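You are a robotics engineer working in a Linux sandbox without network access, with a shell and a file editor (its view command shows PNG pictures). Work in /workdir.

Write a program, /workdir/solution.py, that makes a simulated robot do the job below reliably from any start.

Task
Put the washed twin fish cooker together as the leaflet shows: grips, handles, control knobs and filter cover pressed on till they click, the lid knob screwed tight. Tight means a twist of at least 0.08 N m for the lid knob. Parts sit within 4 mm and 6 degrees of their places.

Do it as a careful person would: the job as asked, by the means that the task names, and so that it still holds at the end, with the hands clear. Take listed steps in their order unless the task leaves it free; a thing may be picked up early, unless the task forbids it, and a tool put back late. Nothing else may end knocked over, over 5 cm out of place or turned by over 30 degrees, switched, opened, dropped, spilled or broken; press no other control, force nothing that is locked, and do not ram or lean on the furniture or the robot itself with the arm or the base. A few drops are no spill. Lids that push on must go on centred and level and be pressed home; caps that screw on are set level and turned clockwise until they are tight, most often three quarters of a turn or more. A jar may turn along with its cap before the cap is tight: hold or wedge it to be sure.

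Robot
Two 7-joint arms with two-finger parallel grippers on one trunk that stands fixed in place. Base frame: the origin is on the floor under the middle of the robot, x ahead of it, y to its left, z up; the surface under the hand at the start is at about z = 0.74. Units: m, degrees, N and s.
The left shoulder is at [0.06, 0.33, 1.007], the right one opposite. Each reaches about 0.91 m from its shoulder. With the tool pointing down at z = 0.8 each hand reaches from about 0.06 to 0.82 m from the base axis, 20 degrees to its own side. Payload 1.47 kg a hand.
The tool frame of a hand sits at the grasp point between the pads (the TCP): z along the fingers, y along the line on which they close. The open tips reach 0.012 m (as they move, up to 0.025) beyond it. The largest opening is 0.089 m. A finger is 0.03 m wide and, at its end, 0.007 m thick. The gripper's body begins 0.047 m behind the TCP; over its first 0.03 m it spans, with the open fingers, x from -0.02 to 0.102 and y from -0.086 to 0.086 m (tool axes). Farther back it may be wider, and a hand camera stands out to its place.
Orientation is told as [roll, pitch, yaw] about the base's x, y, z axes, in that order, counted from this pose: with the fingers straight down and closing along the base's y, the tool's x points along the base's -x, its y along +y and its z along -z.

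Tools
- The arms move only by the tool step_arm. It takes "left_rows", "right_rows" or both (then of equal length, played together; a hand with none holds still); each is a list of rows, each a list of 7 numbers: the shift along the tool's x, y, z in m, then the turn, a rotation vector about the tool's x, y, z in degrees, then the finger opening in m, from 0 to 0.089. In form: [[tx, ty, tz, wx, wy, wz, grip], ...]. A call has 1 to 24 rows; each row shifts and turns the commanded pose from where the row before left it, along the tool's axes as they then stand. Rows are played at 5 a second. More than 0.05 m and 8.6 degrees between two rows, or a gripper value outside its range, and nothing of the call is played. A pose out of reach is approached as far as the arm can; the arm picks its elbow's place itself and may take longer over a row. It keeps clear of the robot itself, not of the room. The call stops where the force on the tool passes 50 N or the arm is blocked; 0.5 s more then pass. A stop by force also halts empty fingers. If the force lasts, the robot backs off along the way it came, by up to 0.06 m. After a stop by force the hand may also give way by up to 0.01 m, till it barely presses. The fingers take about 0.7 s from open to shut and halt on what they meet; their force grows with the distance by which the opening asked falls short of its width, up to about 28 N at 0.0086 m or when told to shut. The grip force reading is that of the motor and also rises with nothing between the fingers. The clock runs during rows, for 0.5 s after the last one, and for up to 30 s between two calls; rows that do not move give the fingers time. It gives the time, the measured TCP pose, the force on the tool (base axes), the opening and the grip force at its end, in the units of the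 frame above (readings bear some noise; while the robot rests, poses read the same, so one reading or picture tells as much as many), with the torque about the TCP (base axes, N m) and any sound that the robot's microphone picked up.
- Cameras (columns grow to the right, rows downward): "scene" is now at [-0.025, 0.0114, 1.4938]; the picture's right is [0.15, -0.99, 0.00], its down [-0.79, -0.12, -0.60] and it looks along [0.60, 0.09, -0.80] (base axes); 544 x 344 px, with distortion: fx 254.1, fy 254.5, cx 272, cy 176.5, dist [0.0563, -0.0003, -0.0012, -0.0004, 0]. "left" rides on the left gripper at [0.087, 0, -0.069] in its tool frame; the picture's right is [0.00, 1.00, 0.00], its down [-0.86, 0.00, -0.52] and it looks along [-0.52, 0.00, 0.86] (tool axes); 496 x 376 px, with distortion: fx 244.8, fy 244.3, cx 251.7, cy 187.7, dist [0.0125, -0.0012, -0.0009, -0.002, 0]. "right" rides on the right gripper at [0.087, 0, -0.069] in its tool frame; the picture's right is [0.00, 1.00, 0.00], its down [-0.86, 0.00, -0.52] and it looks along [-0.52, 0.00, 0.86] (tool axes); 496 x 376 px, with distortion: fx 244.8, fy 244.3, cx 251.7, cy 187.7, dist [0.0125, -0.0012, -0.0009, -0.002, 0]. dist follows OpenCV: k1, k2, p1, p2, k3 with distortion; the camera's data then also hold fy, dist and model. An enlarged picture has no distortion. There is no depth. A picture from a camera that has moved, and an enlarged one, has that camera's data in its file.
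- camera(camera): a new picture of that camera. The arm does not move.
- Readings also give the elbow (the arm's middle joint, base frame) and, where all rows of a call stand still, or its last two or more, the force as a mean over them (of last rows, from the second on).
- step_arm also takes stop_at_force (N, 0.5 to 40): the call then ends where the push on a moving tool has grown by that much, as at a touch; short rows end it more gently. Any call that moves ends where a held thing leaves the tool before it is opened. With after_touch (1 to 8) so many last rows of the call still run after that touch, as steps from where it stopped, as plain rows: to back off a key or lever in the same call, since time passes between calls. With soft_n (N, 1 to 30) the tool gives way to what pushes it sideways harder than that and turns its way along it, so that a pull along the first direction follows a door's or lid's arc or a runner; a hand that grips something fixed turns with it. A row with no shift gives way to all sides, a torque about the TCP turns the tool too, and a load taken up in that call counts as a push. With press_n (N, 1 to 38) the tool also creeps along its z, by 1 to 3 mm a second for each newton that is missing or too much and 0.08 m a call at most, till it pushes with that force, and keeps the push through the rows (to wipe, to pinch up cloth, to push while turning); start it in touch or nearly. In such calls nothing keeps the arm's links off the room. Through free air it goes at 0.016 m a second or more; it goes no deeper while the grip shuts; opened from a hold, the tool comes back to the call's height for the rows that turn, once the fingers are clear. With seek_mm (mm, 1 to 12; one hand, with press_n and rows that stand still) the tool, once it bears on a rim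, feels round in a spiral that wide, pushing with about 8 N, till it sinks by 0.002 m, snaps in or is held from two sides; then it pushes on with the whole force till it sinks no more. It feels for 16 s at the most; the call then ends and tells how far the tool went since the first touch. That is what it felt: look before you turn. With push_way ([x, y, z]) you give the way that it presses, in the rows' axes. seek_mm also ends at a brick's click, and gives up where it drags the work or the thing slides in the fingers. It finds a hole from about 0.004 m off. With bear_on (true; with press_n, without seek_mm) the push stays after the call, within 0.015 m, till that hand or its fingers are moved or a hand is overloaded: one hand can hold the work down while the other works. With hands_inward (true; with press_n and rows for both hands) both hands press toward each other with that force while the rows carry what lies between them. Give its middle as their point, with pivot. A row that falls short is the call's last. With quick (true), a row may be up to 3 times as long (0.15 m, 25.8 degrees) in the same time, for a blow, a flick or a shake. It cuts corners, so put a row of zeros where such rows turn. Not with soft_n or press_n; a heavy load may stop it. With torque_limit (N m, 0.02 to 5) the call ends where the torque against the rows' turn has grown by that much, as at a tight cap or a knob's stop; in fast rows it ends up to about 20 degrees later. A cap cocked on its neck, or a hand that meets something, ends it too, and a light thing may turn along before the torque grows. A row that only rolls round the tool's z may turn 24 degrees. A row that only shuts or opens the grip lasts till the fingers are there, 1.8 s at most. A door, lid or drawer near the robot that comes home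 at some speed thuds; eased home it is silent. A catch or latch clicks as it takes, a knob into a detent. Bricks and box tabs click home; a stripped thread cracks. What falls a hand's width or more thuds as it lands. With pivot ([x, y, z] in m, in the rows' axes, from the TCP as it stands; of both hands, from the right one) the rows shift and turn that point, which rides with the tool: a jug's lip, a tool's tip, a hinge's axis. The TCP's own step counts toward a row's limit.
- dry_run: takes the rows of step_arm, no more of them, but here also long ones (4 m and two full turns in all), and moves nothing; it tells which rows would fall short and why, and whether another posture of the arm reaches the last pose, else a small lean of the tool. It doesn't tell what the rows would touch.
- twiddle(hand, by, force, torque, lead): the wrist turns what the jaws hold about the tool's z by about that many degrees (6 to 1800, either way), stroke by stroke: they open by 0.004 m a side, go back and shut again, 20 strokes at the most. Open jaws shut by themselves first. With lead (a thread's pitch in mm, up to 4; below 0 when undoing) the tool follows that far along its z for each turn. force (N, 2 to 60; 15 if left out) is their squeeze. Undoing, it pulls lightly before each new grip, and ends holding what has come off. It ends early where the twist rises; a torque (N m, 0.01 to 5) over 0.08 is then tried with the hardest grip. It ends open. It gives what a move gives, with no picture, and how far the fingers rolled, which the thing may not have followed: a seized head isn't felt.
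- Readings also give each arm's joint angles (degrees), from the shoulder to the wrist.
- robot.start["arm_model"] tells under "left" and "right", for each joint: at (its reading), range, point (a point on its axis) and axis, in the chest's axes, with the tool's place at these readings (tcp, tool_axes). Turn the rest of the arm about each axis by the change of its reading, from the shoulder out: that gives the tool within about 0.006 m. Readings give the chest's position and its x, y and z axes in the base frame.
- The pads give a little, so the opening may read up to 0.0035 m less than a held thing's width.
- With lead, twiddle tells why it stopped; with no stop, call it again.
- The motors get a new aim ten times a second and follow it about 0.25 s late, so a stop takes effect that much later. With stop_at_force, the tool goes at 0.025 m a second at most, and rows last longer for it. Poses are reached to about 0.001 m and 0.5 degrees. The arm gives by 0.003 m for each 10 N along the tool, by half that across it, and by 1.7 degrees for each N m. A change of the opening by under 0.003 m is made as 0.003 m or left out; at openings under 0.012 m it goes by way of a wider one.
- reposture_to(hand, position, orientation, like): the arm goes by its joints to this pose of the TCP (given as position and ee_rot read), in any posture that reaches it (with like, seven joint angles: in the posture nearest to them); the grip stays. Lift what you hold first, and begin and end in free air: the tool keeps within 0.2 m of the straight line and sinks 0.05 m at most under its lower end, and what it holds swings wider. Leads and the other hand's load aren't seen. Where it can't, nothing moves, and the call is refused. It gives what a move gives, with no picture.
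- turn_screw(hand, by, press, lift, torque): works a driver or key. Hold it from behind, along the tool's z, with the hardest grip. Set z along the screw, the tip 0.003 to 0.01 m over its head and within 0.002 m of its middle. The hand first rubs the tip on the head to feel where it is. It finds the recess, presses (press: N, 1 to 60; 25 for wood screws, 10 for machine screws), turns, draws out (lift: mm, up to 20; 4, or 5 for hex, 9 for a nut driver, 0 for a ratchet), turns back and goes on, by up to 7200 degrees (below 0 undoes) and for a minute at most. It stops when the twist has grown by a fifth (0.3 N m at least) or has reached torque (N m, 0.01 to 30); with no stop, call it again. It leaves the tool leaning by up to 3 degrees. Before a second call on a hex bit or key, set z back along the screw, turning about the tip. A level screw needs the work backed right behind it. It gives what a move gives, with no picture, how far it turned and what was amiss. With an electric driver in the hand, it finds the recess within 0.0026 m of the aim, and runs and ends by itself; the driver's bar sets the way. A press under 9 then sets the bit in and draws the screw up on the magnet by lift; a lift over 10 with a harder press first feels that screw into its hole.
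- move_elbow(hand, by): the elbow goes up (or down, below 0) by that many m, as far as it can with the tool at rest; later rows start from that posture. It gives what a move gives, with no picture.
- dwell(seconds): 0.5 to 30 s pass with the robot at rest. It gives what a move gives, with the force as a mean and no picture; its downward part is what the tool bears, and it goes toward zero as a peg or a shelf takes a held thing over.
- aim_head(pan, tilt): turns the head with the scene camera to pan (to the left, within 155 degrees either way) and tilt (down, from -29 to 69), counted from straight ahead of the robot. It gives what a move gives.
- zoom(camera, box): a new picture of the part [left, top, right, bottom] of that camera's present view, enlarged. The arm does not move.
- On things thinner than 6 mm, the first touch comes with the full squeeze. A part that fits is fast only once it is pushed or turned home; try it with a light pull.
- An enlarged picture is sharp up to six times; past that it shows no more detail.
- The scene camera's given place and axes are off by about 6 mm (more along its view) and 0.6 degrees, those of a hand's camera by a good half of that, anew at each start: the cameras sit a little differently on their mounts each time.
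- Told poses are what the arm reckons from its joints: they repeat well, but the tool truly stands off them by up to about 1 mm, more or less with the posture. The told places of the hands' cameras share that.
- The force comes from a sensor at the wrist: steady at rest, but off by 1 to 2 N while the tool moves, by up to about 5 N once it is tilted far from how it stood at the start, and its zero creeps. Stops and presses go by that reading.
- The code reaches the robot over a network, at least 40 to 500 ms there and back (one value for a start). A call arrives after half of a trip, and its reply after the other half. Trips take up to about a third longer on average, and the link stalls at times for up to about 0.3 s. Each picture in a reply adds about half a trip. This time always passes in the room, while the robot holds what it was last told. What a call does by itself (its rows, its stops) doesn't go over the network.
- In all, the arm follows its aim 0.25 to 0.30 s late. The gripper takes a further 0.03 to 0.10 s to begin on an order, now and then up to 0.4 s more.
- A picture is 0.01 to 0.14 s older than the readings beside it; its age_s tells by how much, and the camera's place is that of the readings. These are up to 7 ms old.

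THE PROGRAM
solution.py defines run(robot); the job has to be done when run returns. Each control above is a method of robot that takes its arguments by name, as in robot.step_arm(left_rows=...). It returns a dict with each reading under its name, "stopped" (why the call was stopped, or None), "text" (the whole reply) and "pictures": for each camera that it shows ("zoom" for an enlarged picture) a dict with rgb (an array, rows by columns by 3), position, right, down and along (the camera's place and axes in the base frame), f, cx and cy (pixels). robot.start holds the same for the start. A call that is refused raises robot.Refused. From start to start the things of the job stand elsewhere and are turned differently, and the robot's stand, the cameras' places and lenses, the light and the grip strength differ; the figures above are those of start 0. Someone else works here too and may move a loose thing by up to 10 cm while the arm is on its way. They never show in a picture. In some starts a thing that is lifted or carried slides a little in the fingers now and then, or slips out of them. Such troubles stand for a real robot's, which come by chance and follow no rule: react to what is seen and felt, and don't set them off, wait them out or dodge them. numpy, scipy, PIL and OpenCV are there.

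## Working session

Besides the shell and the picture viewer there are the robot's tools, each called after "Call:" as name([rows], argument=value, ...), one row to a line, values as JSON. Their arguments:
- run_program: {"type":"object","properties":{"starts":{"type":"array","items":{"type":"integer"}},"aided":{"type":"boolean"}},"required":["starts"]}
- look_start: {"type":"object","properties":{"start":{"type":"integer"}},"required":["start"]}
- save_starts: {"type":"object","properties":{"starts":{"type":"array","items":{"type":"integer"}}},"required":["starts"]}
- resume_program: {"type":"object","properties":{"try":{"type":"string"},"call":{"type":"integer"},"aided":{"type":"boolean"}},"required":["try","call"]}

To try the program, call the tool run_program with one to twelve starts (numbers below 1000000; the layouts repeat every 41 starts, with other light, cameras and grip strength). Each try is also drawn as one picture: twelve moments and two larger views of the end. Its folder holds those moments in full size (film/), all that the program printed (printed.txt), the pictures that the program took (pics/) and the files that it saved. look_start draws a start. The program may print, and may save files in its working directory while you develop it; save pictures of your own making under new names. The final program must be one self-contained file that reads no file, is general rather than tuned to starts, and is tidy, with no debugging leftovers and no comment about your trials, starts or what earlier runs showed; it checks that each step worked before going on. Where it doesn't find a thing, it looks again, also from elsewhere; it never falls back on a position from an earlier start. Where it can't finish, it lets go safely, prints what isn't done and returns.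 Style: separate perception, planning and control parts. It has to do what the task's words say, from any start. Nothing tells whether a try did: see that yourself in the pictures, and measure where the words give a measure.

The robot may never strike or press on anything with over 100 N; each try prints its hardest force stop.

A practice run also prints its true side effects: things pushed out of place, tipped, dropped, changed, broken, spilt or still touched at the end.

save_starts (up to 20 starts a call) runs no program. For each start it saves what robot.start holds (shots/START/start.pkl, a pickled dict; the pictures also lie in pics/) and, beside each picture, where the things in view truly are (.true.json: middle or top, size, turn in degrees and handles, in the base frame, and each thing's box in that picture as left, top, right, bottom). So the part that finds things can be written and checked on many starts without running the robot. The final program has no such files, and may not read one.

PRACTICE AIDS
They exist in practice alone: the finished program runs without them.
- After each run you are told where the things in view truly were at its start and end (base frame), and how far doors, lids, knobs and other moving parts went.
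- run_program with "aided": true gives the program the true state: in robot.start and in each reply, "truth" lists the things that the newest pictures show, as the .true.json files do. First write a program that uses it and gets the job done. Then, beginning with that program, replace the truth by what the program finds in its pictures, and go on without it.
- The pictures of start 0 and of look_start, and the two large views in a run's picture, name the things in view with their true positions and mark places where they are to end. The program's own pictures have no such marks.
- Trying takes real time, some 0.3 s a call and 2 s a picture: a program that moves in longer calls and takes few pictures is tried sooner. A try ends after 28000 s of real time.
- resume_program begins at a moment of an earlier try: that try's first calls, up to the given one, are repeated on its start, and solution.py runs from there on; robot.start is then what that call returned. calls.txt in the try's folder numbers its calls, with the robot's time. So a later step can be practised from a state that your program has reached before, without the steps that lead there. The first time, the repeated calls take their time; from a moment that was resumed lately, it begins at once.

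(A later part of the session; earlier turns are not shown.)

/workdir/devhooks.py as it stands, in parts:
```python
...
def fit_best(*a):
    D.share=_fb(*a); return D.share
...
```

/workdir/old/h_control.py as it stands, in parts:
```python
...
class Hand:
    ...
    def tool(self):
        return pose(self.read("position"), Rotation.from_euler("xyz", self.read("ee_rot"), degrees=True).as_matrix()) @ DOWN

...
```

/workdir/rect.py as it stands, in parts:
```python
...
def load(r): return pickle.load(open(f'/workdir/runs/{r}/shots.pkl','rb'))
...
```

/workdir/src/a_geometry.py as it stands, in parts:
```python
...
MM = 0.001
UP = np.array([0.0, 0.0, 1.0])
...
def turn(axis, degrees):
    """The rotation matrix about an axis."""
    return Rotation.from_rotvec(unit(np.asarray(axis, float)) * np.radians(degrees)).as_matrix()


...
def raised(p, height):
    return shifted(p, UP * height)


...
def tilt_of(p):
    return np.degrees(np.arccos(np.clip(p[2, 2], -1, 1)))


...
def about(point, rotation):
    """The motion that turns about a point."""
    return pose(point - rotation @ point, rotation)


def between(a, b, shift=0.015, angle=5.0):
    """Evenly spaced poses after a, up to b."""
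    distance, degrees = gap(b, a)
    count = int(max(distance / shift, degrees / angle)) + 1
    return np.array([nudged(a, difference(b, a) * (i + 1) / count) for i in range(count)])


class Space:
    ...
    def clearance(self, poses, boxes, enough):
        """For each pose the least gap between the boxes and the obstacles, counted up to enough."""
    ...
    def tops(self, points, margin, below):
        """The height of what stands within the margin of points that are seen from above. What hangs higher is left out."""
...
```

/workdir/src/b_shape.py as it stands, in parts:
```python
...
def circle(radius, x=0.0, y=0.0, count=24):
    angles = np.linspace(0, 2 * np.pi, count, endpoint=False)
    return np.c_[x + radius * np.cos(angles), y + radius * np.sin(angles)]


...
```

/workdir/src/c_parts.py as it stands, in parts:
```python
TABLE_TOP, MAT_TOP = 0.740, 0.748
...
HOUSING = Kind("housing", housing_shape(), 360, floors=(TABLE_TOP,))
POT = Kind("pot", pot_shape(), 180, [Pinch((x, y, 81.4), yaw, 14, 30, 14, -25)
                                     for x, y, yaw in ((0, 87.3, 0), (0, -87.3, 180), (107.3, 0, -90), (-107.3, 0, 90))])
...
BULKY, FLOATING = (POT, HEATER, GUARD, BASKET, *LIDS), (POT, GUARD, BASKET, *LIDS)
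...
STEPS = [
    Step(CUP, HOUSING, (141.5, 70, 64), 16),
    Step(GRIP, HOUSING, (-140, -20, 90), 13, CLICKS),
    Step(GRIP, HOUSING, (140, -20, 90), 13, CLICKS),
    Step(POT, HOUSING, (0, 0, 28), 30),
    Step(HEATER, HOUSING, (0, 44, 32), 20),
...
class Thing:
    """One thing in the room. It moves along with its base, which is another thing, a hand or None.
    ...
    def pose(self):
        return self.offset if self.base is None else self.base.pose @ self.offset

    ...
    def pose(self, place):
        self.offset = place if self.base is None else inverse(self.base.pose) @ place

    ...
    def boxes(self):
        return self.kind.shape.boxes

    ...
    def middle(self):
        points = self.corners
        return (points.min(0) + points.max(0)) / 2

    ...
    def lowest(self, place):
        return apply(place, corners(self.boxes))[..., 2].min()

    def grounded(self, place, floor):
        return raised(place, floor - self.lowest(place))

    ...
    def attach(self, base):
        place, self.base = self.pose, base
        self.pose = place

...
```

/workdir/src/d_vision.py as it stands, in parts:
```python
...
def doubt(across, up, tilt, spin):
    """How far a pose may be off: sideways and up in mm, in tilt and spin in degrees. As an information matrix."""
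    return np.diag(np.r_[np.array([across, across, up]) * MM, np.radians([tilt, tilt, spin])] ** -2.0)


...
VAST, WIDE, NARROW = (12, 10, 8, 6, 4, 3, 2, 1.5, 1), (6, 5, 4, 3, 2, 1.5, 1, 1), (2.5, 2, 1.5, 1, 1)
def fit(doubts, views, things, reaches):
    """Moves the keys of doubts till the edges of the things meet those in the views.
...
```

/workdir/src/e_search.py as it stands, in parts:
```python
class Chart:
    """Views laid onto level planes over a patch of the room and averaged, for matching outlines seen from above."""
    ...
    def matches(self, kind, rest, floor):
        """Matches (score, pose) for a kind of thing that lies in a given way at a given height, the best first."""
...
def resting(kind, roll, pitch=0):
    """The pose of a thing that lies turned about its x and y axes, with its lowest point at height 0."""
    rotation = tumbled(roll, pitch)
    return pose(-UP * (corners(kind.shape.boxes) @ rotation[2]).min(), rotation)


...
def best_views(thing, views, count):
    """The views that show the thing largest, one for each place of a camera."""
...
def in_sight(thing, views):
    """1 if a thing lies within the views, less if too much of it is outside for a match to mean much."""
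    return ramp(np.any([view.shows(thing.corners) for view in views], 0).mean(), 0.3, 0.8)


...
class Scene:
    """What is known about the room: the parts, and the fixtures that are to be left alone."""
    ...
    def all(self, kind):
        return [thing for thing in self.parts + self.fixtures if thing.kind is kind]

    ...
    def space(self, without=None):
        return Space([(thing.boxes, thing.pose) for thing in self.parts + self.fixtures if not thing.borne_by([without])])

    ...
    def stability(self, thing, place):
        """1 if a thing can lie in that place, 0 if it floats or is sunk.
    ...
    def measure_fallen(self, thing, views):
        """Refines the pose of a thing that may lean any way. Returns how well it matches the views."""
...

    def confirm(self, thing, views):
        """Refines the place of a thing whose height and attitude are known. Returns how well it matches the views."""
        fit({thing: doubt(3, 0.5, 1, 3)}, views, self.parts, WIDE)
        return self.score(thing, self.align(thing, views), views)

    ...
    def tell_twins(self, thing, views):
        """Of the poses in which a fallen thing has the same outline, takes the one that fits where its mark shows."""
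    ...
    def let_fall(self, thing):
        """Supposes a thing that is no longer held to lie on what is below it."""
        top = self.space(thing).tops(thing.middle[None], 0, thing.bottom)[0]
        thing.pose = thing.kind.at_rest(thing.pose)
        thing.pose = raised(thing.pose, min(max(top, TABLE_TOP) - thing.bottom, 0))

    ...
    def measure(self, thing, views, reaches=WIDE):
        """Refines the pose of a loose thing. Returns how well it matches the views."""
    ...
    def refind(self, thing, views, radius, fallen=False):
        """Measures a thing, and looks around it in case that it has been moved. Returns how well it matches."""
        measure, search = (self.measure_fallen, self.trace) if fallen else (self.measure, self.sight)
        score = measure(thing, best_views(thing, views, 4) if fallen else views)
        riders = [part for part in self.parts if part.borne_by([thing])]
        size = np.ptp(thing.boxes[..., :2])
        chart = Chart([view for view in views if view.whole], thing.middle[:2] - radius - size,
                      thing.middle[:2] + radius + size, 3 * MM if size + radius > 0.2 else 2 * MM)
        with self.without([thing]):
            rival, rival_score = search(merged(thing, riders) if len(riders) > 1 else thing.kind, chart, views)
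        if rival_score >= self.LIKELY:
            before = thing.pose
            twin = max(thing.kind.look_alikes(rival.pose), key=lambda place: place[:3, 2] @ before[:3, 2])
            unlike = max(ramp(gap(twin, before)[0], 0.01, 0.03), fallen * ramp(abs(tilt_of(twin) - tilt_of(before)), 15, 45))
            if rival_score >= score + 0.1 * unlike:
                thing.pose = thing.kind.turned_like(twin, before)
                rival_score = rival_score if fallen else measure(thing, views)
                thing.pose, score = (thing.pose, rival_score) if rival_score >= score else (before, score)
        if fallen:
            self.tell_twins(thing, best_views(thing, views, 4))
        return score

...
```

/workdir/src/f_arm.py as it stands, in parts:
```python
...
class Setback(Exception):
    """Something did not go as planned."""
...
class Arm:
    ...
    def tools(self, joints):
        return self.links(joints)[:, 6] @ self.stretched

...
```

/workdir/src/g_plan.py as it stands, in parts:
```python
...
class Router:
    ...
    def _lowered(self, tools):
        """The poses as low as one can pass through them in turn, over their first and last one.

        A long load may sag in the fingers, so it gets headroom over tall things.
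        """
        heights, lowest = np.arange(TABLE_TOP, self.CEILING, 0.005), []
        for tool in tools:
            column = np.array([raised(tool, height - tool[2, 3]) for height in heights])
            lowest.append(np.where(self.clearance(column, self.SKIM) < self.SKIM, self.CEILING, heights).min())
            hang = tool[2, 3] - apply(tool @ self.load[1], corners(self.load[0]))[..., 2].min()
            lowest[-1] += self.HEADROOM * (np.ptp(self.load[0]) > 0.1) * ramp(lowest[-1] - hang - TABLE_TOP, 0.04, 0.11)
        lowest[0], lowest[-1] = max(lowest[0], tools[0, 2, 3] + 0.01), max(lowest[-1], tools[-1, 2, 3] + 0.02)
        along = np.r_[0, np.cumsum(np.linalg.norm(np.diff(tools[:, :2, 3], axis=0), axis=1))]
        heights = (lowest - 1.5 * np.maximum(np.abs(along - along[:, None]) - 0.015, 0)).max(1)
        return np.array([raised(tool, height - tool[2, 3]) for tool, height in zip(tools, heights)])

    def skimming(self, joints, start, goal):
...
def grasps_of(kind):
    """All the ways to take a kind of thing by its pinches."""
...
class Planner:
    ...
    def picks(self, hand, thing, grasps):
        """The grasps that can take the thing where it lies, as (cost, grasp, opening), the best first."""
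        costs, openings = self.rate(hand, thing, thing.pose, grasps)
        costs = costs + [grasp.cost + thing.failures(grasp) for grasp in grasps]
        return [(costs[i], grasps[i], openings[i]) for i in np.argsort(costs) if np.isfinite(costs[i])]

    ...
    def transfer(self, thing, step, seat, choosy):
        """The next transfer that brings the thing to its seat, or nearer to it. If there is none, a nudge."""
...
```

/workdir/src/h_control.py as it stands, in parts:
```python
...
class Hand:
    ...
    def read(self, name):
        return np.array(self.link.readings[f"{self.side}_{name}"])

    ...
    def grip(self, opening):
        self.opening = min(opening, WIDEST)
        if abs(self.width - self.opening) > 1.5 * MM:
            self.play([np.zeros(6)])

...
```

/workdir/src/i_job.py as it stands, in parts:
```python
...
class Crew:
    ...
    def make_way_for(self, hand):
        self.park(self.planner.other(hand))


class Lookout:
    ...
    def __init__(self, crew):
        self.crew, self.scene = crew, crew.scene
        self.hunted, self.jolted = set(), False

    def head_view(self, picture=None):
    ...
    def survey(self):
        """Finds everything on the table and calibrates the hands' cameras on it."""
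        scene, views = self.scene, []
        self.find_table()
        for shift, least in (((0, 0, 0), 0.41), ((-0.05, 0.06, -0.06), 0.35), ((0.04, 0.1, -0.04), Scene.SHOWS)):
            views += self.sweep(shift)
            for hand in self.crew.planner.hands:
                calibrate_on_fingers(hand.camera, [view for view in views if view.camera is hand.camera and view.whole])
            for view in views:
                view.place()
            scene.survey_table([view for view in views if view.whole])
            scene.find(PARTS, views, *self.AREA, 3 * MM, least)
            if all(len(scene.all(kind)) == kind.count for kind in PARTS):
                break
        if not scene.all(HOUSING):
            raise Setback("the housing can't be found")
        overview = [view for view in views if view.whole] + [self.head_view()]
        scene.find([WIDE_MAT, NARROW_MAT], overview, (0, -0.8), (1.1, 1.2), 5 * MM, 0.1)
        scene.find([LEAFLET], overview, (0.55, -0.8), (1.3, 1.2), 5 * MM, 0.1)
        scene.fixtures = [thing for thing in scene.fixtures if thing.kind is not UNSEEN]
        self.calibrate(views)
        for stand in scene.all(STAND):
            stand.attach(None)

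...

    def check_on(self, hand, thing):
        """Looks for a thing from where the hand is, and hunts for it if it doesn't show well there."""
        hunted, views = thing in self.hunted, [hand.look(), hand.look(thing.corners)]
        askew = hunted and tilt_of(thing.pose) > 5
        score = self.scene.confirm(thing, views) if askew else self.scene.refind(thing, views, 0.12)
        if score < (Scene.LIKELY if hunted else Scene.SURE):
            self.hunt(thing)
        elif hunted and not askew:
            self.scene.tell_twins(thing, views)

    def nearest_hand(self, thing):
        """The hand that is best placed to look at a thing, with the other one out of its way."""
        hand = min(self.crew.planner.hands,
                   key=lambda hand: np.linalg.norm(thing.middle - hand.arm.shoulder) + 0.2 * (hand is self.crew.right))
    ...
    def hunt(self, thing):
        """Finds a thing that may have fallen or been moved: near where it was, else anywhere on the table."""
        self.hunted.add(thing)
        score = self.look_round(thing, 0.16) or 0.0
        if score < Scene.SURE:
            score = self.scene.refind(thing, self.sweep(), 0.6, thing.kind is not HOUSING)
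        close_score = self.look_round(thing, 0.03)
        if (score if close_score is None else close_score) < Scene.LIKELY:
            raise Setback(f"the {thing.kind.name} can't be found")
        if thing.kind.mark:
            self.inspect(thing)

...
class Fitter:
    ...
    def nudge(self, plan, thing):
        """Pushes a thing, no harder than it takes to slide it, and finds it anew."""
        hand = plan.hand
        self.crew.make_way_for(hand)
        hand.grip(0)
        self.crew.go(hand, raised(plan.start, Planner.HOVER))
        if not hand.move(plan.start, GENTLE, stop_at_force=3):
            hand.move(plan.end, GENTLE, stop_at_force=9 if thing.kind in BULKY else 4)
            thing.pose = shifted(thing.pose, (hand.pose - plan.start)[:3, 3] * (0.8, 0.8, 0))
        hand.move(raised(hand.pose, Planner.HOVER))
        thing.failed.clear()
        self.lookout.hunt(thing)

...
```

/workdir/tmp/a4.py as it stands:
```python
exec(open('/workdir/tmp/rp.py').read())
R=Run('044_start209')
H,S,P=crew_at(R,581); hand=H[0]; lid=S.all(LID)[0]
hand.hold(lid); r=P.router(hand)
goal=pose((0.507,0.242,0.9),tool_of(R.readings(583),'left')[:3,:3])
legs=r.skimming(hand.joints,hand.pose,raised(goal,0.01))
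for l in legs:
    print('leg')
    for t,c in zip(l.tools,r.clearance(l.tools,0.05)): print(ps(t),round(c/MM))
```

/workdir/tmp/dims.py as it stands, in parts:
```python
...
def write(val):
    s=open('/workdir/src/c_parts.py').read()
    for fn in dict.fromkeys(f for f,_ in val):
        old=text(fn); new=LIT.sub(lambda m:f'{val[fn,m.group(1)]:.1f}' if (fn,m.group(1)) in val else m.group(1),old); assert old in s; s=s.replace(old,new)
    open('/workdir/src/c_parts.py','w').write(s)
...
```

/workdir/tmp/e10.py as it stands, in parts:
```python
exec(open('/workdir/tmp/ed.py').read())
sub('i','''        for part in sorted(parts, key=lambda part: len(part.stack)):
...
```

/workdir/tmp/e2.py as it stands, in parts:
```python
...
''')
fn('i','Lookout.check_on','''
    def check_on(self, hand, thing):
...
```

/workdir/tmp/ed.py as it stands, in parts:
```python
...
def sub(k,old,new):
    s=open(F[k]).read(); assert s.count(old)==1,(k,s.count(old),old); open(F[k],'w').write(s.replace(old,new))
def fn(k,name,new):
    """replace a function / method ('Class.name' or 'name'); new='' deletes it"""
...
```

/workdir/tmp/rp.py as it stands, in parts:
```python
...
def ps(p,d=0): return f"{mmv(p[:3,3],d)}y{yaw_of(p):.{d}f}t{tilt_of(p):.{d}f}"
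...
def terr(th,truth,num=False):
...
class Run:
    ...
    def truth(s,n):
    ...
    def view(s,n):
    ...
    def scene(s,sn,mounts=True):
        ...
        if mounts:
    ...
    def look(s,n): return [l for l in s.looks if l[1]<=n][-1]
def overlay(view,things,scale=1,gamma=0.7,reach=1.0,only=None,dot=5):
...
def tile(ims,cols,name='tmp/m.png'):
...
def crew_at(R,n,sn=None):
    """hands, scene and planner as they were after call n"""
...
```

```bash
cd /workdir && export OMP_NUM_THREADS=1 OPENBLAS_NUM_THREADS=1 && cat > tmp/e1.py <<'E'
exec(open('/workdir/tmp/ed.py').read())
sub('g','''            lowest.append(np.where(self.clearance(column, self.SKIM) < self.SKIM, self.CEILING, heights).min())
''','''            lowest.append(heights[self.clearance(column, self.SKIM) < self.SKIM].max(initial=TABLE_TOP) + 0.005)
''')
sub('g','''        """The poses as low as one can pass through them in turn, over their first and last one.

''','''        """Close poses along the course, as low as one can pass over everything and over its first and last pose.

''')
sub('g','''        return np.array([raised(tool, height - tool[2, 3]) for tool, height in zip(tools, heights)])
''','''        tools = np.array([raised(tool, height - tool[2, 3]) for tool, height in zip(tools, heights)])
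        return np.concatenate([tools[:1], *(between(a, b) for a, b in itertools.pairwise(tools))])
''')
sub('i','''        self.hunted, self.jolted = set(), False
''','''        self.hunts, self.lost, self.jolted = collections.Counter(), set(), False
''')
fn('i','Lookout.check_on','''    def check_on(self, hand, thing):
        """Looks for a thing from where the hand is, and hunts for it if it doesn't show well there.

        Some things show poorly from there, so less is asked after each hunt.
        """
        hunts, views = self.hunts[thing], [hand.look(), hand.look(thing.corners)]
        askew = hunts and tilt_of(thing.pose) > 5
        score = self.scene.confirm(thing, views) if askew else self.scene.refind(thing, views, 0.12)
        if score < (Scene.LIKELY / hunts if hunts else Scene.SURE):
            self.hunt(thing)
        elif hunts and not askew:
            self.scene.tell_twins(thing, views)
''')
sub('i','''        self.hunted.add(thing)
''','''        self.hunts[thing] += 1
        self.lost.add(thing)
''')
sub('i','''can't be found")
        if thing.kind.mark:''','''can't be found")
        self.lost.discard(thing)
        if thing.kind.mark:''')
sub('i','''        hand = plan.hand
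        self.crew.make_way_for(hand)
        hand.grip(0)
''','''        if thing in self.lookout.lost:
            raise Setback(f"the {thing.kind.name} can't be found")
        hand = plan.hand
        self.crew.make_way_for(hand)
        hand.grip(0)
''')
sub('e','''        """Supposes a thing that is no longer held to lie on what is below it."""
        top = self.space(thing).tops(thing.middle[None], 0, thing.bottom)[0]
''','''        """Supposes a thing that is no longer held to lie on what is below it. A bulky one is stopped by what it spans."""
        points = np.linspace(thing.corners, thing.middle, 30 if thing.kind in BULKY else 1, endpoint=False)
        top = self.space(thing).tops(points if thing.kind in BULKY else thing.middle[None], 0, thing.bottom).max()
''')
E
cat tmp/ed.py; head -20 src/a_geometry.py; grep -n "BULKY\s*=" -B1 -A3 src/c_parts.py; sed -n '/^HOUSING/,/^class Step/p' src/c_parts.py
```

```text
import re,os
os.chdir('/workdir/src')
F={f[0]:f for f in os.listdir('.') if f.endswith('.py')}
def sub(k,old,new):
    s=open(F[k]).read(); assert s.count(old)==1,(k,s.count(old),old); open(F[k],'w').write(s.replace(old,new))
def fn(k,name,new):
    """replace a function / method ('Class.name' or 'name'); new='' deletes it"""
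    s=open(F[k]).read(); start=0; ind=''
    if '.' in name:
        c,name=name.split('.'); start=re.search(rf'^class {c}\b',s,re.M).start(); ind='    '
    m=re.compile(rf'^{ind}(@[^\n]*\n{ind})?(def|class) {name}\b.*?(?=^{ind}\S|^\S|\Z)',re.S|re.M).search(s,start); assert m,(k,name)
    old=m.group(0); tail=old[len(old.rstrip('\n')):]
    open(F[k],'w').write(s[:m.start()]+(new.strip('\n')+tail if new else '')+s[m.end():])
"""Assembles the twin fish cooker in the order of its leaflet.

Parts of this file: geometry, models of the things, perception, planning, control, the job.
Lengths are in m and angles in degrees, except in the models, which are written in mm.
"""
import contextlib
import copy
import functools
import itertools
import re
from dataclasses import dataclass

import cv2
import numpy as np
from scipy import fft
from scipy.linalg import block_diag
from scipy.spatial.transform import Rotation

# ======================================================================================
# Geometry: poses are 4 x 4 matrices
HOUSING = Kind("housing", housing_shape(), 360, floors=(TABLE_TOP,))
POT = Kind("pot", pot_shape(), 180, [Pinch((x, y, 81.4), yaw, 14, 30, 14, -25)
                                     for x, y, yaw in ((0, 87.3, 0), (0, -87.3, 180), (107.3, 0, -90), (-107.3, 0, 90))])
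HEATER = Kind("heater", heater_shape(), 360, [Pinch((0, 88, 113), 0, 48, 30, 30)], tumbles=((-38, 0),), stand=STAND)
LID = Kind("lid", lid_shape(), 360, [Pinch((0, 22, 20), 90, 66, 30, 18)])
FINISHED_LID = Kind("finished lid", finished_lid_shape(), 360, [Pinch((0, 22, 28), 90, 74, 30, 12), Pinch((0, 22, 28), 0, 58, 30, 12)])
GUARD = Kind("guard", guard_shape(), 180, [Pinch((0, 0, 47), 90, 4, 30, 24)])
BASKET = Kind("basket", basket_shape(), 360, [Pinch((0, -61, 73), 90, 24, 30, 20)], 2)
HANDLE = Kind("handle", handle_shape(), 360,
              [Pinch((0, 45, 9), 90, 24, 30, 18), Pinch((0, 8, 9), 90, 22, 30, 16), Pinch((0, -30, 9), 90, 22, 30, 16),
               Pinch((0, -30, 9), 90, 15.5, 30, 22, roll=90)], 2, tumbles=((0, 90), (0, -90), (180, 0)), mark=SOCKET)
GRIP = Kind("side grip", grip_shape(), 180, box_pinches(12, 24, 84, 24) + [Pinch((0, y, 12), 90, 24, 24, 23, roll=90) for y in (-30, 30)],
            2, tumbles=((0, 90), (180, 0)), twins=((0, 90), (0, 180), (0, 270)), mark=GRIP_MARKS)
COVER = Kind("filter cover", cover_shape(), 180, box_pinches(6, 74, 58, 12), tumbles=((180, 0),), mark=SLOTS)
CUP = Kind("drip cup", cup_shape(), 180, box_pinches(31, 33, 43, 18) + box_pinches(9, 33, 43, 18),
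           tumbles=((90, 0), (0, 90), (180, 0)), twins=((90, 0), (180, 0), (270, 0)), mark=MOUTH)
GREASE_FILTER = Kind("grease filter", filter_shape(LIGHT), 180, box_pinches(5.5, 57, 41, 7))
CHARCOAL_FILTER = Kind("charcoal filter", filter_shape(DARK), 180, box_pinches(5.5, 57, 41, 7))
RED_KNOB, WHITE_KNOB = (Kind(name, knob_shape(colour), 360, round_pinches(8.5, 30, 17), tumbles=((90, 0), (180, 0)),
                             mark=SHAFT_HOLE, pointer=True) for name, colour in (("red knob", RED), ("white knob", LIGHT)))
LID_KNOB = Kind("lid knob", lid_knob_shape(), ROUND, round_pinches(21.5, 34, 13) + round_pinches(7.5, 18, 15),
                rests=(0, 180, 62))
PARTS = [HOUSING, POT, HEATER, LID, GUARD, BASKET, HANDLE, COVER, GRIP, CUP, CHARCOAL_FILTER, GREASE_FILTER,
         RED_KNOB, WHITE_KNOB, LID_KNOB]

LIDS = (LID, FINISHED_LID)
BULKY, FLOATING = (POT, HEATER, GUARD, BASKET, *LIDS), (POT, GUARD, BASKET, *LIDS)
RESTS, CLICKS, SCREWS = "rests", "clicks", "screws"


@dataclass(frozen=True)
class Step:
```

```bash
cd /workdir && export OMP_NUM_THREADS=1 OPENBLAS_NUM_THREADS=1 && python - <<'E'
s=open('tmp/e1.py').read()
a=s.index("sub('e',")
s=s[:a]+'''sub('e',\'\'\'        """Supposes a thing that is no longer held to lie on what is below it."""
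        top = self.space(thing).tops(thing.middle[None], 0, thing.bottom)[0]
\'\'\',\'\'\'        """Supposes a thing that is no longer held to lie on what is below it, or on what it spans if it is bulky."""
        span = (thing.kind in BULKY) * np.ptp(thing.boxes[..., :2]) / 2
        top = self.space(thing).tops(thing.middle[None], span, thing.bottom)[0]
\'\'\')
sub('a','import contextlib\\n','import collections\\nimport contextlib\\n')
'''
open('tmp/e1.py','w').write(s)
E
python tmp/e1.py && python tmp/a4.py | head -24 && cat > tmp/a5.py <<'E'
exec(open('/workdir/tmp/rp.py').read())
R=Run('044_start208'); n=230
tag,m,vs,sn=[l for l in R.looks if l[1]==n and l[0].startswith('prehunt')][0]
S=R.scene(sn); V=[R.view(v[0]) for v in vs]; t=S.all(POT)[0]; t.attach(None); print(ps(t.pose),len(V))
S.parts.remove(t)
chart=Chart([v for v in V if v.whole],t.middle[:2]-.4,t.middle[:2]+.4,3*MM)
res=[]
t0=time.time()
for floor in (0.79,0.81,0.83,0.85,0.865):
  for side in ((1,0),(0,1)):
    for a in (8,16,25,35):
        sc,p=chart.matches(POT,resting(POT,a*side[0],a*side[1]),floor)[0]
        res.append((sc,floor,side,a,p))
print(time.time()-t0)
res.sort(key=lambda r:-r[0])
ims=[]
for sc,floor,side,a,p in res[:6]:
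    th=Thing(POT,p); e=terr(th,R.truth(n)); close=best_views(th,V,4); s=S.measure_fallen(th,close)
    print(round(sc,3),floor,side,a,e,'->',round(s,2),terr(th,R.truth(n)),S.stability(th,th.pose),in_sight(th,close),S.space().clearance(th.pose,th.boxes,.02),th.bottom)
    if not ims: ims=[overlay(v,S.parts+[th],1,only=[th]) for v in V]
tile(ims,3)
E
python tmp/a5.py
```

```text
leg
(400 -127 794)y-90t180 14
(400 -127 808)y-90t180 28
(400 -127 822)y-90t180 42
(400 -127 836)y-90t180 50
(400 -127 850)y-90t180 50
(400 -127 861)y-90t180 50
(400 -127 873)y-90t180 50
(400 -127 884)y-90t180 50
(400 -127 896)y-90t180 50
leg
(400 -127 896)y-90t180 50
(402 -119 908)y-90t180 46
(403 -111 920)y-90t180 39
(405 -103 932)y-90t180 31
(406 -96 944)y-91t180 30
(408 -86 951)y-91t180 37
(410 -77 958)y-91t180 44
(412 -67 965)y-91t180 45
(415 -54 968)y-91t180 47
(418 -41 970)y-91t180 50
(420 -29 970)y-92t180 50
(422 -17 970)y-92t180 50
(425 -6 970)y-92t180 50
(588 233 754)y91t0 6
64.01825976371765
1.074 0.79 (1, 0) 16 ERR(6.7 -9.0 -47.6)y-10.1t16/31 -> 0.26 ERR(6.0 -8.6 -47.1)y-10.4t17/31 0.55 1.0 [-0.00875341] 0.7880191683471132
1.041 0.79 (0, 1) 35 ERR(-9.4 25.7 -15.5)y-4.8t35/31 -> 0.12 ERR(-11.6 53.1 -4.8)y-6.4t0/31 1 1.0 [-0.008821] 0.856203594846317
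1.039 0.79 (0, 1) 16 ERR(-2.1 4.5 -41.9)y-5.3t16/31 -> 0.0 ERR(-3.3 17.3 -40.2)y-5.3t0/31 0.0 1.0 [-0.01864675] 0.8208230693754339
1.039 0.81 (0, 1) 16 ERR(-10.7 -1.4 -21.9)y-3.6t16/31 -> 0.0 ERR(-10.5 10.6 -19.3)y-3.4t0/31 0.0 1.0 [-0.0232833] 0.8417178964004839
1.036 0.79 (0, 1) 25 ERR(-8.8 12.4 -28.1)y-0.8t25/31 -> 0.0 ERR(-10.2 31.8 -25.0)y-1.6t0/31 0.0 1.0 [-0.02908021] 0.8359359854206295
1.031 0.81 (1, 0) 16 ERR(-7.8 14.8 -27.6)y3.3t16/31 -> 0.0 ERR(5.3 17.1 -23.7)y2.8t0/31 0.0 1.0 [-0.02766955] 0.8373208897335355
```

View /workdir/tmp/m.png

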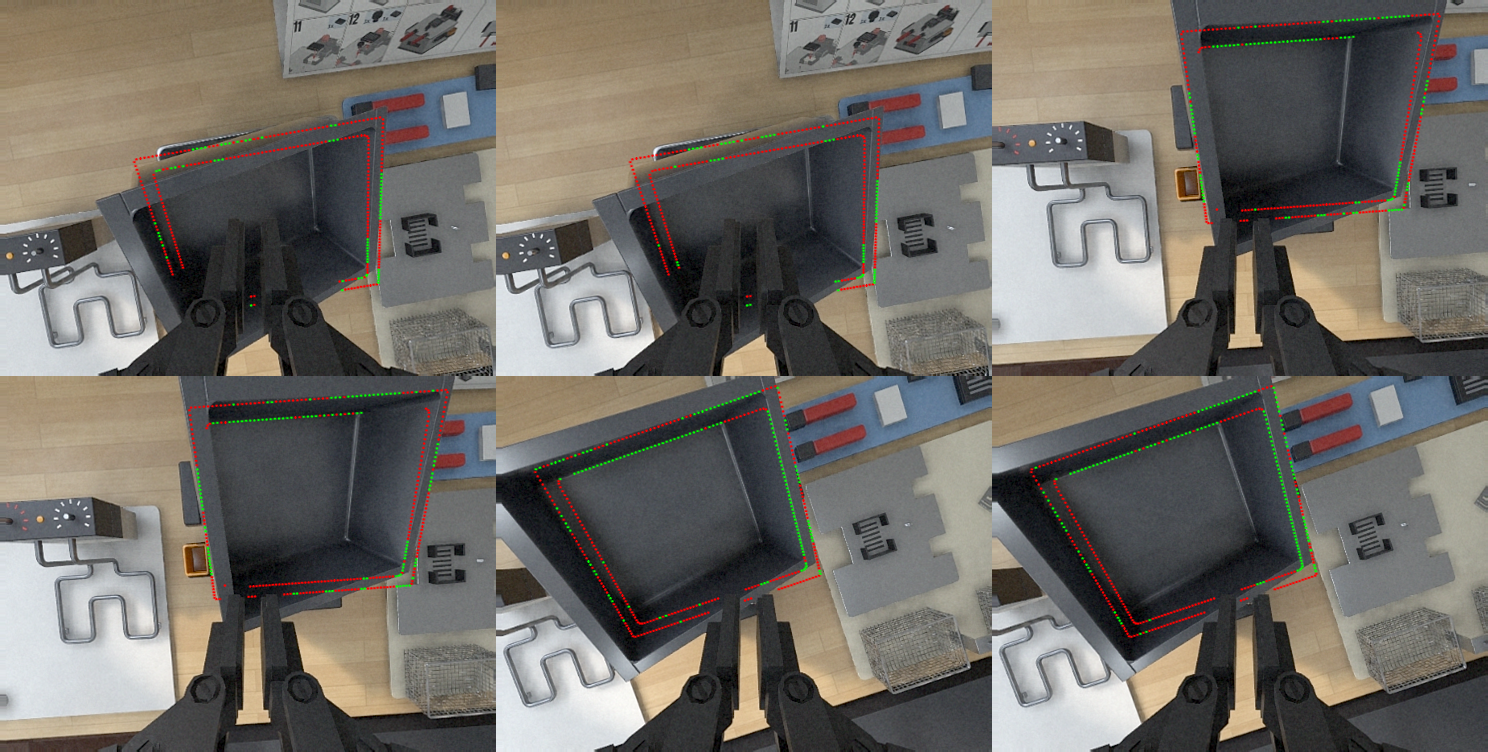

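```bash
cd /workdir && export OMP_NUM_THREADS=1 OPENBLAS_NUM_THREADS=1 && sed -n '/^class Edges/,$p' src/d_vision.py; grep -n "^WIDE\|^NARROW" src/*.py
```

```text
class Edges:
    """The edge points of a thing that a view should show."""

    def __init__(self, thing, view, others):
        self.thing, self.view, place = thing, view, thing.pose
        rows, points, across, shades = showing_edges(thing.kind.shape, apply(inverse(place), view.eye))
        keep = view.shows(apply(place, points), [other for other in others if other is not thing])
        self.local, self.across, self.shades = points[keep], across[keep], shades[keep]
        self.along, self.faces = rows[keep, 3:6], rows[keep, 9:12]

    def measure(self, reach):
        """Looks across each point for the picture's edge, within the reach.

        Returns the points, their gradients, the edges' offsets and how much each is to be trusted.
        """
        view, place = self.view, self.thing.pose
        points = apply(place, self.local)
        pixels, depths = view.project(points)
        along, outward = (view.project(apply(place, self.local + 1e-4 * way))[0] - pixels
                          for way in (self.along, self.across))
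        along = unit(along)
        normals = along[:, ::-1] * (1, -1)
        normals *= np.sign(dot(normals, outward))
        scale = view.f / depths
        reaches = np.clip(reach * scale, 1.6, 40)[:, None]
        steps = np.arange(-np.ceil(reaches.max()) - 2, np.ceil(reaches.max()) + 3)
        line = pixels[:, None] + steps[:, None] * normals[:, None]
        colours = np.array([view.sample(view.smooth, line + k * along[:, None]) for k in (-1.5, 0, 1.5)])
        before, on, after = colours - colours.mean(3, keepdims=True) * (self.shades == SHINY)[:, None, None]
        profile = (before + on + after) / 3
        slope, askew = (profile[:, 2:] - profile[:, :-2]) / 2, (after - before)[:, 1:-1] / 3
        strength = np.sqrt((slope ** 2).mean(2))
        straight = ramp(np.sqrt((askew ** 2).mean(2)) / (strength + 1e-3), 0.8, 0.35)[:, 1:-1]
        strength *= np.where(slope.mean(2) * self.shades[:, None] < -0.3 * strength, 0.2, 1.0)
        left, middle, right, steps = strength[:, :-2], strength[:, 1:-1], strength[:, 2:], steps[2:-2]
        near = steps / reaches
        merit = np.sqrt(middle) * np.exp(-0.7 * near ** 2) * straight
        merit *= (middle >= left) & (middle > right) & (np.abs(near) <= 1)
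        best = (np.arange(len(merit)), merit.argmax(1))
        bend = np.minimum(left[best] - 2 * middle[best] + right[best], -1e-6)
        offsets = steps[best[1]] + np.clip((left[best] - right[best]) / (2 * bend), -0.5, 0.5)
        trust = (merit[best] > 0) * straight[best] * ramp(middle[best], 0.8, 3.5)
        trust *= ramp((offsets / reaches[:, 0]) ** 2, 1, 0) ** 2
        noise = 3 * np.hypot(0.5, 0.3 * MM * scale)
        return points, view.gradient(pixels, normals) / (depths * noise)[:, None], offsets / noise, trust


def doubt(across, up, tilt, spin):
    """How far a pose may be off: sideways and up in mm, in tilt and spin in degrees. As an information matrix."""
    return np.diag(np.r_[np.array([across, across, up]) * MM, np.radians([tilt, tilt, spin])] ** -2.0)


def doubt_at_pads(place, tool, width, shifts, turns):
    """The doubt of a pose, given in mm and degrees along the tool's axes for the point between the pads."""
    pads = apply(tool, (0, 0, tip_reach(width) - 0.008)) - place[:3, 3]
    to_tool = block_diag(tool[:3, :3].T, tool[:3, :3].T)
    to_tool[:3, 3:] = tool[:3, :3].T @ np.cross(np.eye(3), pads).T
    return to_tool.T @ np.diag(np.r_[np.array(shifts) * MM, np.radians(turns)] ** -2.0) @ to_tool


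VAST, WIDE, NARROW = (12, 10, 8, 6, 4, 3, 2, 1.5, 1), (6, 5, 4, 3, 2, 1.5, 1, 1), (2.5, 2, 1.5, 1, 1)


def fit(doubts, views, things, reaches):
    """Moves the keys of doubts till the edges of the things meet those in the views.

    A key is a camera, or a thing that moves with what is fixed to it. Returns the share of each thing's edges that was found.
    """
    columns = {item: np.arange(6 * i, 6 * i + 6) for i, item in enumerate([*doubts, *views])}
    prior = block_diag(*doubts.values(), *[doubt(0.5, 0.5, 0.07, 0.07)] * len(views))
    starts, state = {item: item.pose for item in doubts}, np.zeros(len(prior))
    movers = [item for item in doubts if isinstance(item, Thing)]
    for number, reach in enumerate(reaches):
        if number % 3 == 0:
            sights = [(bearer, Edges(rider, view, things)) for rider in dict.fromkeys([*movers, *things])
                      if (bearer := rider.borne_by(movers, True)) for view in views]
            sights = [(thing, edges) for thing, edges in sights if len(edges.local) > 3]
        matrix, vector, found = prior.copy(), -prior @ state, {thing: [np.zeros(4)] for thing in movers}
        for thing, edges in sights:
            view = edges.view
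            points, gradients, offsets, trust = edges.measure(reach * MM)
            by_view = -np.c_[gradients, np.cross(points - view.eye, gradients)]
            blocks = {thing: np.c_[gradients, np.cross(points - thing.pose[:3, 3], gradients)], view: by_view}
            if view.camera in doubts:
                blocks[view.camera] = (by_view.reshape(-1, 3) @ view.carrier[:3, :3]).reshape(-1, 6)
            jacobian, index = np.hstack(list(blocks.values())), np.concatenate([columns[item] for item in blocks])
            matrix[np.ix_(index, index)] += jacobian.T @ (jacobian * trust[:, None])
            vector[index] += jacobian.T @ (offsets * trust)
            found[thing].append(trust)
        state += np.linalg.solve(matrix, vector)
        for item in doubts:
            item.pose = nudged(starts[item], state[columns[item]])
        for view in views:
            view.place(state[columns[view]])
    for view in views:
        view.place()
    return {thing: np.concatenate(trusts).mean() for thing, trusts in found.items()}


def fit_best(thing, guesses, views, things, credit=lambda place: 1):
    """Fits a thing from each guess (pose, doubt, reaches, handicap) and keeps the best. Returns its share found."""
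    results = []
    for thing.pose, its_doubt, reaches, handicap in guesses:
        share = fit({thing: its_doubt}, views, things, reaches)[thing]
        results.append((share * (1 - handicap) * credit(thing.pose), share, thing.pose))
    _, share, thing.pose = max(results, key=lambda result: result[0])
    return share


def beside(place, distance=4 * MM, count=4):
    """Poses a little to each side, from which a fit can get past a like edge next to the right one."""
    return [place @ pose((*shift, 0)) for shift in circle(distance, count=count)]


def leaning(place, angle=20):
    """The pose leant to each of its sides."""
    return [place @ pose(rotation=turn((*axis, 0), angle)) for axis in circle(1, count=4)]


def calibrate_on_fingers(camera, views):
    """Finds where a hand's camera sits from the open fingers in its views."""
    fingers, views = Thing(FINGERS, np.eye(4)), [view.in_carrier() for view in views]
    doubts = {fingers: doubt(0.01, 0.01, 0.01, 0.01), camera: doubt(4, 4, 0.3, 0.3)}
    told, results = camera.pose, []
    for shift in (0, -5, 5):
        camera.pose = shifted(told, (shift * MM, 0, 0))
        for view in views:
            view.place()
        results.append((fit(doubts, views, [], VAST)[fingers], camera.pose))
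    camera.pose = max(results, key=lambda result: result[0])[1]


def colour_match(thing, views, things):
    """How well the thing's spots show their colours, from 0 to 1."""
    shape, matches = thing.kind.shape, [np.full(1, 0.5)]
    if not len(shape.spots):
        return 1.0
    points = apply(thing.pose, shape.spots)
    for view in views:
        classes = colour_classes(view.sample(view.rgb, view.project(points)[0][None])[0], view.white)
        shown = view.shows(points, [other for other in things if other is not thing])
        matches.append(classes[shown, shape.colours[shown]])
    return np.concatenate(matches).mean()


def showing_through(thing, views, things):
    """The share of the edges that still show although the thing should hide them."""
    others, trusts = [other for other in things if other is not thing], [np.zeros(8 * len(views))]
    for other, view in itertools.product(others, views):
        if Space([(other.hull, other.pose)]).distance(thing.middle) < 0.06:
            edges = Edges(other, view, others)
            behind = ~view.shows(apply(other.pose, edges.local), [thing])
            if behind.any():
                trusts.append(edges.measure(MM)[3][behind])
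    return np.concatenate(trusts).mean() if views else 0.0
src/c_parts.py:294:WIDE_MAT = Kind("wide mat", slab_shape(370, 450, 8, LIGHT), 180, count=2, floors=(TABLE_TOP,), yaws=(-15, 15), fixed=True)
src/c_parts.py:295:NARROW_MAT = Kind("narrow mat", slab_shape(109, 439, 8, BLUE), 180, floors=(TABLE_TOP,), yaws=(-15, 15), fixed=True)
src/c_parts.py:377:WIDEST = 0.089
```

```bash
cd /workdir && export OMP_NUM_THREADS=1 OPENBLAS_NUM_THREADS=1 && cat > tmp/a6.py <<'E'
exec(open('/workdir/tmp/rp.py').read())
R=Run('044_start208'); n=int(sys.argv[1])
tag,m,vs,sn=[l for l in R.looks if l[1]==n and l[0].startswith('prehunt')][0]
S=R.scene(sn); V=[R.view(v[0]) for v in vs if v[1]=='left']; t=S.all(POT)[0]; t.attach(None); print(ps(t.pose),len(V))
t.pose=t.grounded(t.pose,0.865); start=t.pose; mid=t.middle
close=best_views(t,V,4)
res=[]; t0=time.time()
for a,axis in [(0,(1,0))]+[(a,ax) for a in (15,30) for ax in circle(1,count=8)]:
  for spin in (0,-12,12):
    t.pose=raised(about(mid,turn((*axis,0),a)@turn(UP,spin))@start,-0.0003*a)
    s=fit({t:doubt(25,15,12,12)},close,S.parts,(40,35,30,25,20,16,13,10,8,6,5,4,3,2,1.5,1))[t]
    res.append((s,a,np.round(axis,1),spin,t.pose))
print(time.time()-t0)
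res.sort(key=lambda r:-r[0]); ims=[]
for s,a,axis,spin,p in res[:8]:
    t.pose=p; e=terr(t,R.truth(n)); s2=S.measure_fallen(t,close)
    print(round(s,2),a,axis,spin,e,'->',round(s2,2),terr(t,R.truth(n)),S.stability(t,t.pose),S.space(t).clearance(t.pose,t.boxes,.02),t.bottom)
    if not ims: ims=[overlay(v,S.parts,1,only=[t]) for v in close]; best=t.pose
tile(ims,2); pickle.dump(best,open('tmp/perch.pkl','wb'))
E
python tmp/a6.py 230
```

```text
(588 233 754)y91t0 6
9.721174955368042
0.59 30 [-0. -1.] 12 ERR(-1.6 1.8 -0.7)y-0.3t31/31 -> 0.76 ERR(0.4 1.9 -0.2)y-0.3t31/31 1 [-0.00144692] 0.7963871050273116
0.57 30 [ 0.7 -0.7] 12 ERR(2.5 2.0 0.6)y-0.4t30/31 -> 0.76 ERR(0.4 1.9 -0.2)y-0.3t31/31 1 [-0.00144699] 0.7963870938430957
0.54 30 [ 0.7 -0.7] 0 ERR(3.1 2.1 0.9)y-0.5t30/31 -> 0.76 ERR(0.4 1.9 -0.2)y-0.3t31/31 1 [-0.00144658] 0.7963872389814741
0.52 30 [1. 0.] 12 ERR(3.1 2.1 0.8)y-0.4t30/31 -> 0.76 ERR(0.4 1.9 -0.2)y-0.3t31/31 1 [-0.00144633] 0.7963874123396351
0.41 15 [-0.7 -0.7] 0 ERR(1.8 1.4 -1.1)y-1.2t28/31 -> 0.76 ERR(0.4 1.9 -0.2)y-0.3t31/31 1 [-0.00144555] 0.7963877834464501
0.41 0 [1 0] 0 ERR(2.3 1.6 -0.6)y-0.9t28/31 -> 0.76 ERR(0.4 1.9 -0.2)y-0.3t31/31 1 [-0.0014449] 0.7963882858970587
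0.39 15 [ 0.7 -0.7] 12 ERR(3.2 1.6 0.4)y0.1t27/31 -> 0.76 ERR(0.4 1.9 -0.2)y-0.3t31/31 1 [-0.00144253] 0.7963903762661984
0.36 15 [1. 0.] 12 ERR(3.7 1.0 1.0)y0.5t26/31 -> 0.34 ERR(2.7 0.7 2.2)y0.3t27/31 1 [-0.00212497] 0.804872143339733
```

```bash
cd /workdir && export OMP_NUM_THREADS=1 OPENBLAS_NUM_THREADS=1 && cat > tmp/e2.py <<'E'
exec(open('/workdir/tmp/ed.py').read())
sub('d','''VAST, WIDE, NARROW = (12, 10, 8, 6, 4, 3, 2, 1.5, 1), (6, 5, 4, 3, 2, 1.5, 1, 1), (2.5, 2, 1.5, 1, 1)
''','''VAST, WIDE, NARROW = (12, 10, 8, 6, 4, 3, 2, 1.5, 1), (6, 5, 4, 3, 2, 1.5, 1, 1), (2.5, 2, 1.5, 1, 1)
BOUNDLESS = (40, 35, 30, 25, 20, 16, *VAST)
''')
sub('e','''    def confirm(self, thing, views):''','''    def measure_perched(self, thing, views):
        """Like measure_fallen, for a bulky thing that may be caught at any lean, well off its pose."""
        turns = [turn((*axis, 0), lean) @ turn(UP, spin) for axis in circle(1, count=8) for lean in (12, 30) for spin in (-10, 10)]
        places = [raised(about(thing.middle, rotation) @ thing.pose, -0.01) for rotation in turns]
        fit_best(thing, [(place, doubt(25, 15, 12, 12), BOUNDLESS, 0) for place in places], views, self.parts)
        return self.measure_fallen(thing, views)

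    def confirm(self, thing, views):''')
sub('e','''        score = measure(thing, best_views(thing, views, 4) if fallen else views)
''','''        supposed, score = thing.pose, measure(thing, best_views(thing, views, 4) if fallen else views)
''')
sub('e','''        if fallen:
            self.tell_twins(thing, best_views(thing, views, 4))
''','''        for place in (supposed, thing.pose) if fallen and thing.kind in BULKY else ():
            if score < self.SURE:
                before, thing.pose = thing.pose, place
                rival_score = self.measure_perched(thing, best_views(thing, views, 4))
                thing.pose, score = (thing.pose, rival_score) if rival_score >= self.SURE else (before, score)
        if fallen:
            self.tell_twins(thing, best_views(thing, views, 4))
''')
E
python tmp/e2.py; cat > tmp/a7.py <<'E'
exec(open('/workdir/tmp/rp.py').read())
R=Run('044_start208')
H,S,P=crew_at(R,230); t=S.all(POT)[0]; t.attach(None); t.pose=pickle.load(open('tmp/perch.pkl','rb'))
step=STEPS[3]; seat=S.all(HOUSING)[0].pose@pose(np.array(step.seat)*MM)
for h in H: print(h.side,[(round(c,1),ps(g.hold),round(180-tilt_of(t.pose@g.hold))) for c,g,o in P.picks(h,t,grasps_of(POT))][:8])
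t0=time.time()
try:
    p=P.transfer(t,step,seat,True); print(type(p).__name__,p.hand.side,p.final,ps(p.grasp.hold),ps(p.place),time.time()-t0)
except Setback as e: print(e,time.time()-t0)
E
python tmp/a7.py; grep -n "pot" runs/037_start126/trace.txt | grep -v "sight\|gauge" | cut -c1-160 | head -20;  grep -n "pot" runs/039_start172/trace.txt | grep -v "sight\|gauge" | cut -c1-160 | head -20
```

```text
left [(np.float64(0.4), '(-0 -95 98)y-0t155', 19), (np.float64(0.4), '(-0 -95 98)y180t155', 19), (np.float64(2.3), '(6 -96 101)y6t151', 4), (np.float64(2.3), '(6 -96 101)y-174t151', 4), (np.float64(3.3), '(13 -97 102)y-166t142', 11), (np.float64(3.3), '(13 -97 102)y14t142', 11), (np.float64(3.4), '(115 0 98)y-90t155', 24), (np.float64(3.5), '(-6 -96 101)y174t151', 34)]
right [(np.float64(4.9), '(6 96 101)y-6t151', 48), (np.float64(7.2), '(-116 -6 101)y-84t151', 43), (np.float64(7.7), '(-117 -13 102)y-76t142', 41), (np.float64(8.1), '(-116 -6 101)y96t151', 43), (np.float64(9.0), '(-117 -13 102)y104t142', 41), (np.float64(10.4), '(-116 6 101)y84t151', 59), (np.float64(10.4), '(-116 6 101)y-96t151', 59), (np.float64(12.6), '(-117 13 102)y-104t142', 69)]
Transfer left False (115 0 98)y-90t155 (450 775 748)y180t0 1.4936165809631348
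25:  45   101   measure pot 0.74 (520 823 748)y166t0 (0.0 -0.2 -0.1)[-0.2 -0.3 -0.1] 
43:  45   101   measure pot 0.79 (521 822 748)y166t0 (0.1 0.1 0.0)[-0.0 -0.1 -0.0] 
127: 157   320 STEP 3 pot real 672s
129: 162   329   measure pot 0.65 (521 822 748)y166t0 (-0.1 0.5 0.0)[0.1 0.0 0.1] 
136: 183   363   HUNT 0.16 pot 0.82 (703 510 740)y90t0  7s
137: 197   385   HUNT 0.03 pot 0.74 (703 510 740)y90t0  7s
138: 197   385 SETBACK no hand can take the pot where it lies
140: 213   410   HUNT 0.16 pot 0.82 (703 510 740)y90t0  9s
141: 227   433   HUNT 0.03 pot 0.74 (703 510 740)y90t0  10s
142: 227   433 SETBACK no hand can take the pot where it lies
144: 242   456   HUNT 0.16 pot 0.82 (703 510 740)y90t0  12s
145: 256   479   HUNT 0.03 pot 0.74 (703 510 740)y90t0  7s
146: 256   479 SETBACK no hand can take the pot where it lies
148: 270   499   HUNT 0.16 pot 0.81 (703 511 740)y90t0  14s
149: 284   522   HUNT 0.03 pot 0.74 (703 510 740)y90t0  5s
150: 284   522 SETBACK no hand can take the pot where it lies
152: 300   545   HUNT 0.16 pot 0.82 (703 510 740)y90t0  21s
153: 314   571   HUNT 0.03 pot 0.74 (703 510 740)y90t0  6s
154: 314   571 SETBACK no hand can take the pot where it lies
156: 329   595   HUNT 0.16 pot 0.81 (703 510 740)y90t0  19s
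25:  44    85   measure pot 0.71 (520 765 748)y42t0 (0.3 0.0 1.2)[0.2 -0.1 -0.0] ERR(-1 1 -0)y-0t0/0
43:  44    85   measure pot 0.74 (521 765 748)y42t0 (-0.2 -0.1 0.1)[0.0 -0.0 0.0] ERR(-0 1 -0)y-0t0/0
121: 146   277 STEP 3 pot real 642s
123: 151   285   measure pot 0.56 (521 765 748)y42t0 (0.5 0.0 0.1)[0.1 -0.1 -0.2] ERR(0 1 0)y-0t0/0
127: 154   291 STRESS pot (526 762 773)y42t3
130: 175   316   HUNT 0.16 pot 0.68 (543 794 748)y8t0 ERR(0 1 -0)y0t0/0 87s
131: 189   354   HUNT 0.03 pot 0.64 (543 794 748)y8t0 ERR(-0 1 -0)y0t0/0 35s
133: 195   380   measure pot 0.60 (544 794 748)y8t0 (0.7 -0.1 0.2)[-0.2 0.0 0.2] ERR(1 1 -0)y0t0/0
137: 201   393 STRESS pot (791 456 776)y-52t1
140: 218   409   HUNT 0.16 pot 0.00 (694 284 738)y-77t3 ERR(-137 -71 -47)y-9t3/81 79s
141: 248   466   HUNT 0.6 pot 0.00 (695 285 737)y-76t2 ERR(-136 -70 -48)y-8t2/81 245s
142: 262   509   HUNT 0.03 pot 0.00 (694 286 736)y-77t3 ERR(-135 -70 -49)y-9t3/81 46s
143: 262   509 SETBACK the pot can't be found
170: 281   566   HUNT 0.16 pot 0.00 (703 257 734)y-77t4 ERR(-130 -91 -51)y-10t4/81 130s
171: 311   624   HUNT 0.6 pot 0.00 (704 257 733)y-77t4 ERR(-129 -90 -52)y-10t4/81 386s
172: 325   667   HUNT 0.03 pot 0.00 (703 257 731)y-78t5 ERR(-129 -91 -55)y-11t5/81 62s
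173: 325   667 SETBACK the pot can't be found
175: 340   694   HUNT 0.16 pot 0.00 (706 255 728)y-79t7 ERR(-127 -90 -58)y-12t7/81 124s
176: 368   752   HUNT 0.6 pot 0.00 (708 252 725)y-79t7 ERR(-125 -93 -60)y-12t7/81 291s
177: 382   798   HUNT 0.03 pot 0.00 (707 254 725)y-79t7 ERR(-125 -91 -61)y-12t7/81 50s
```

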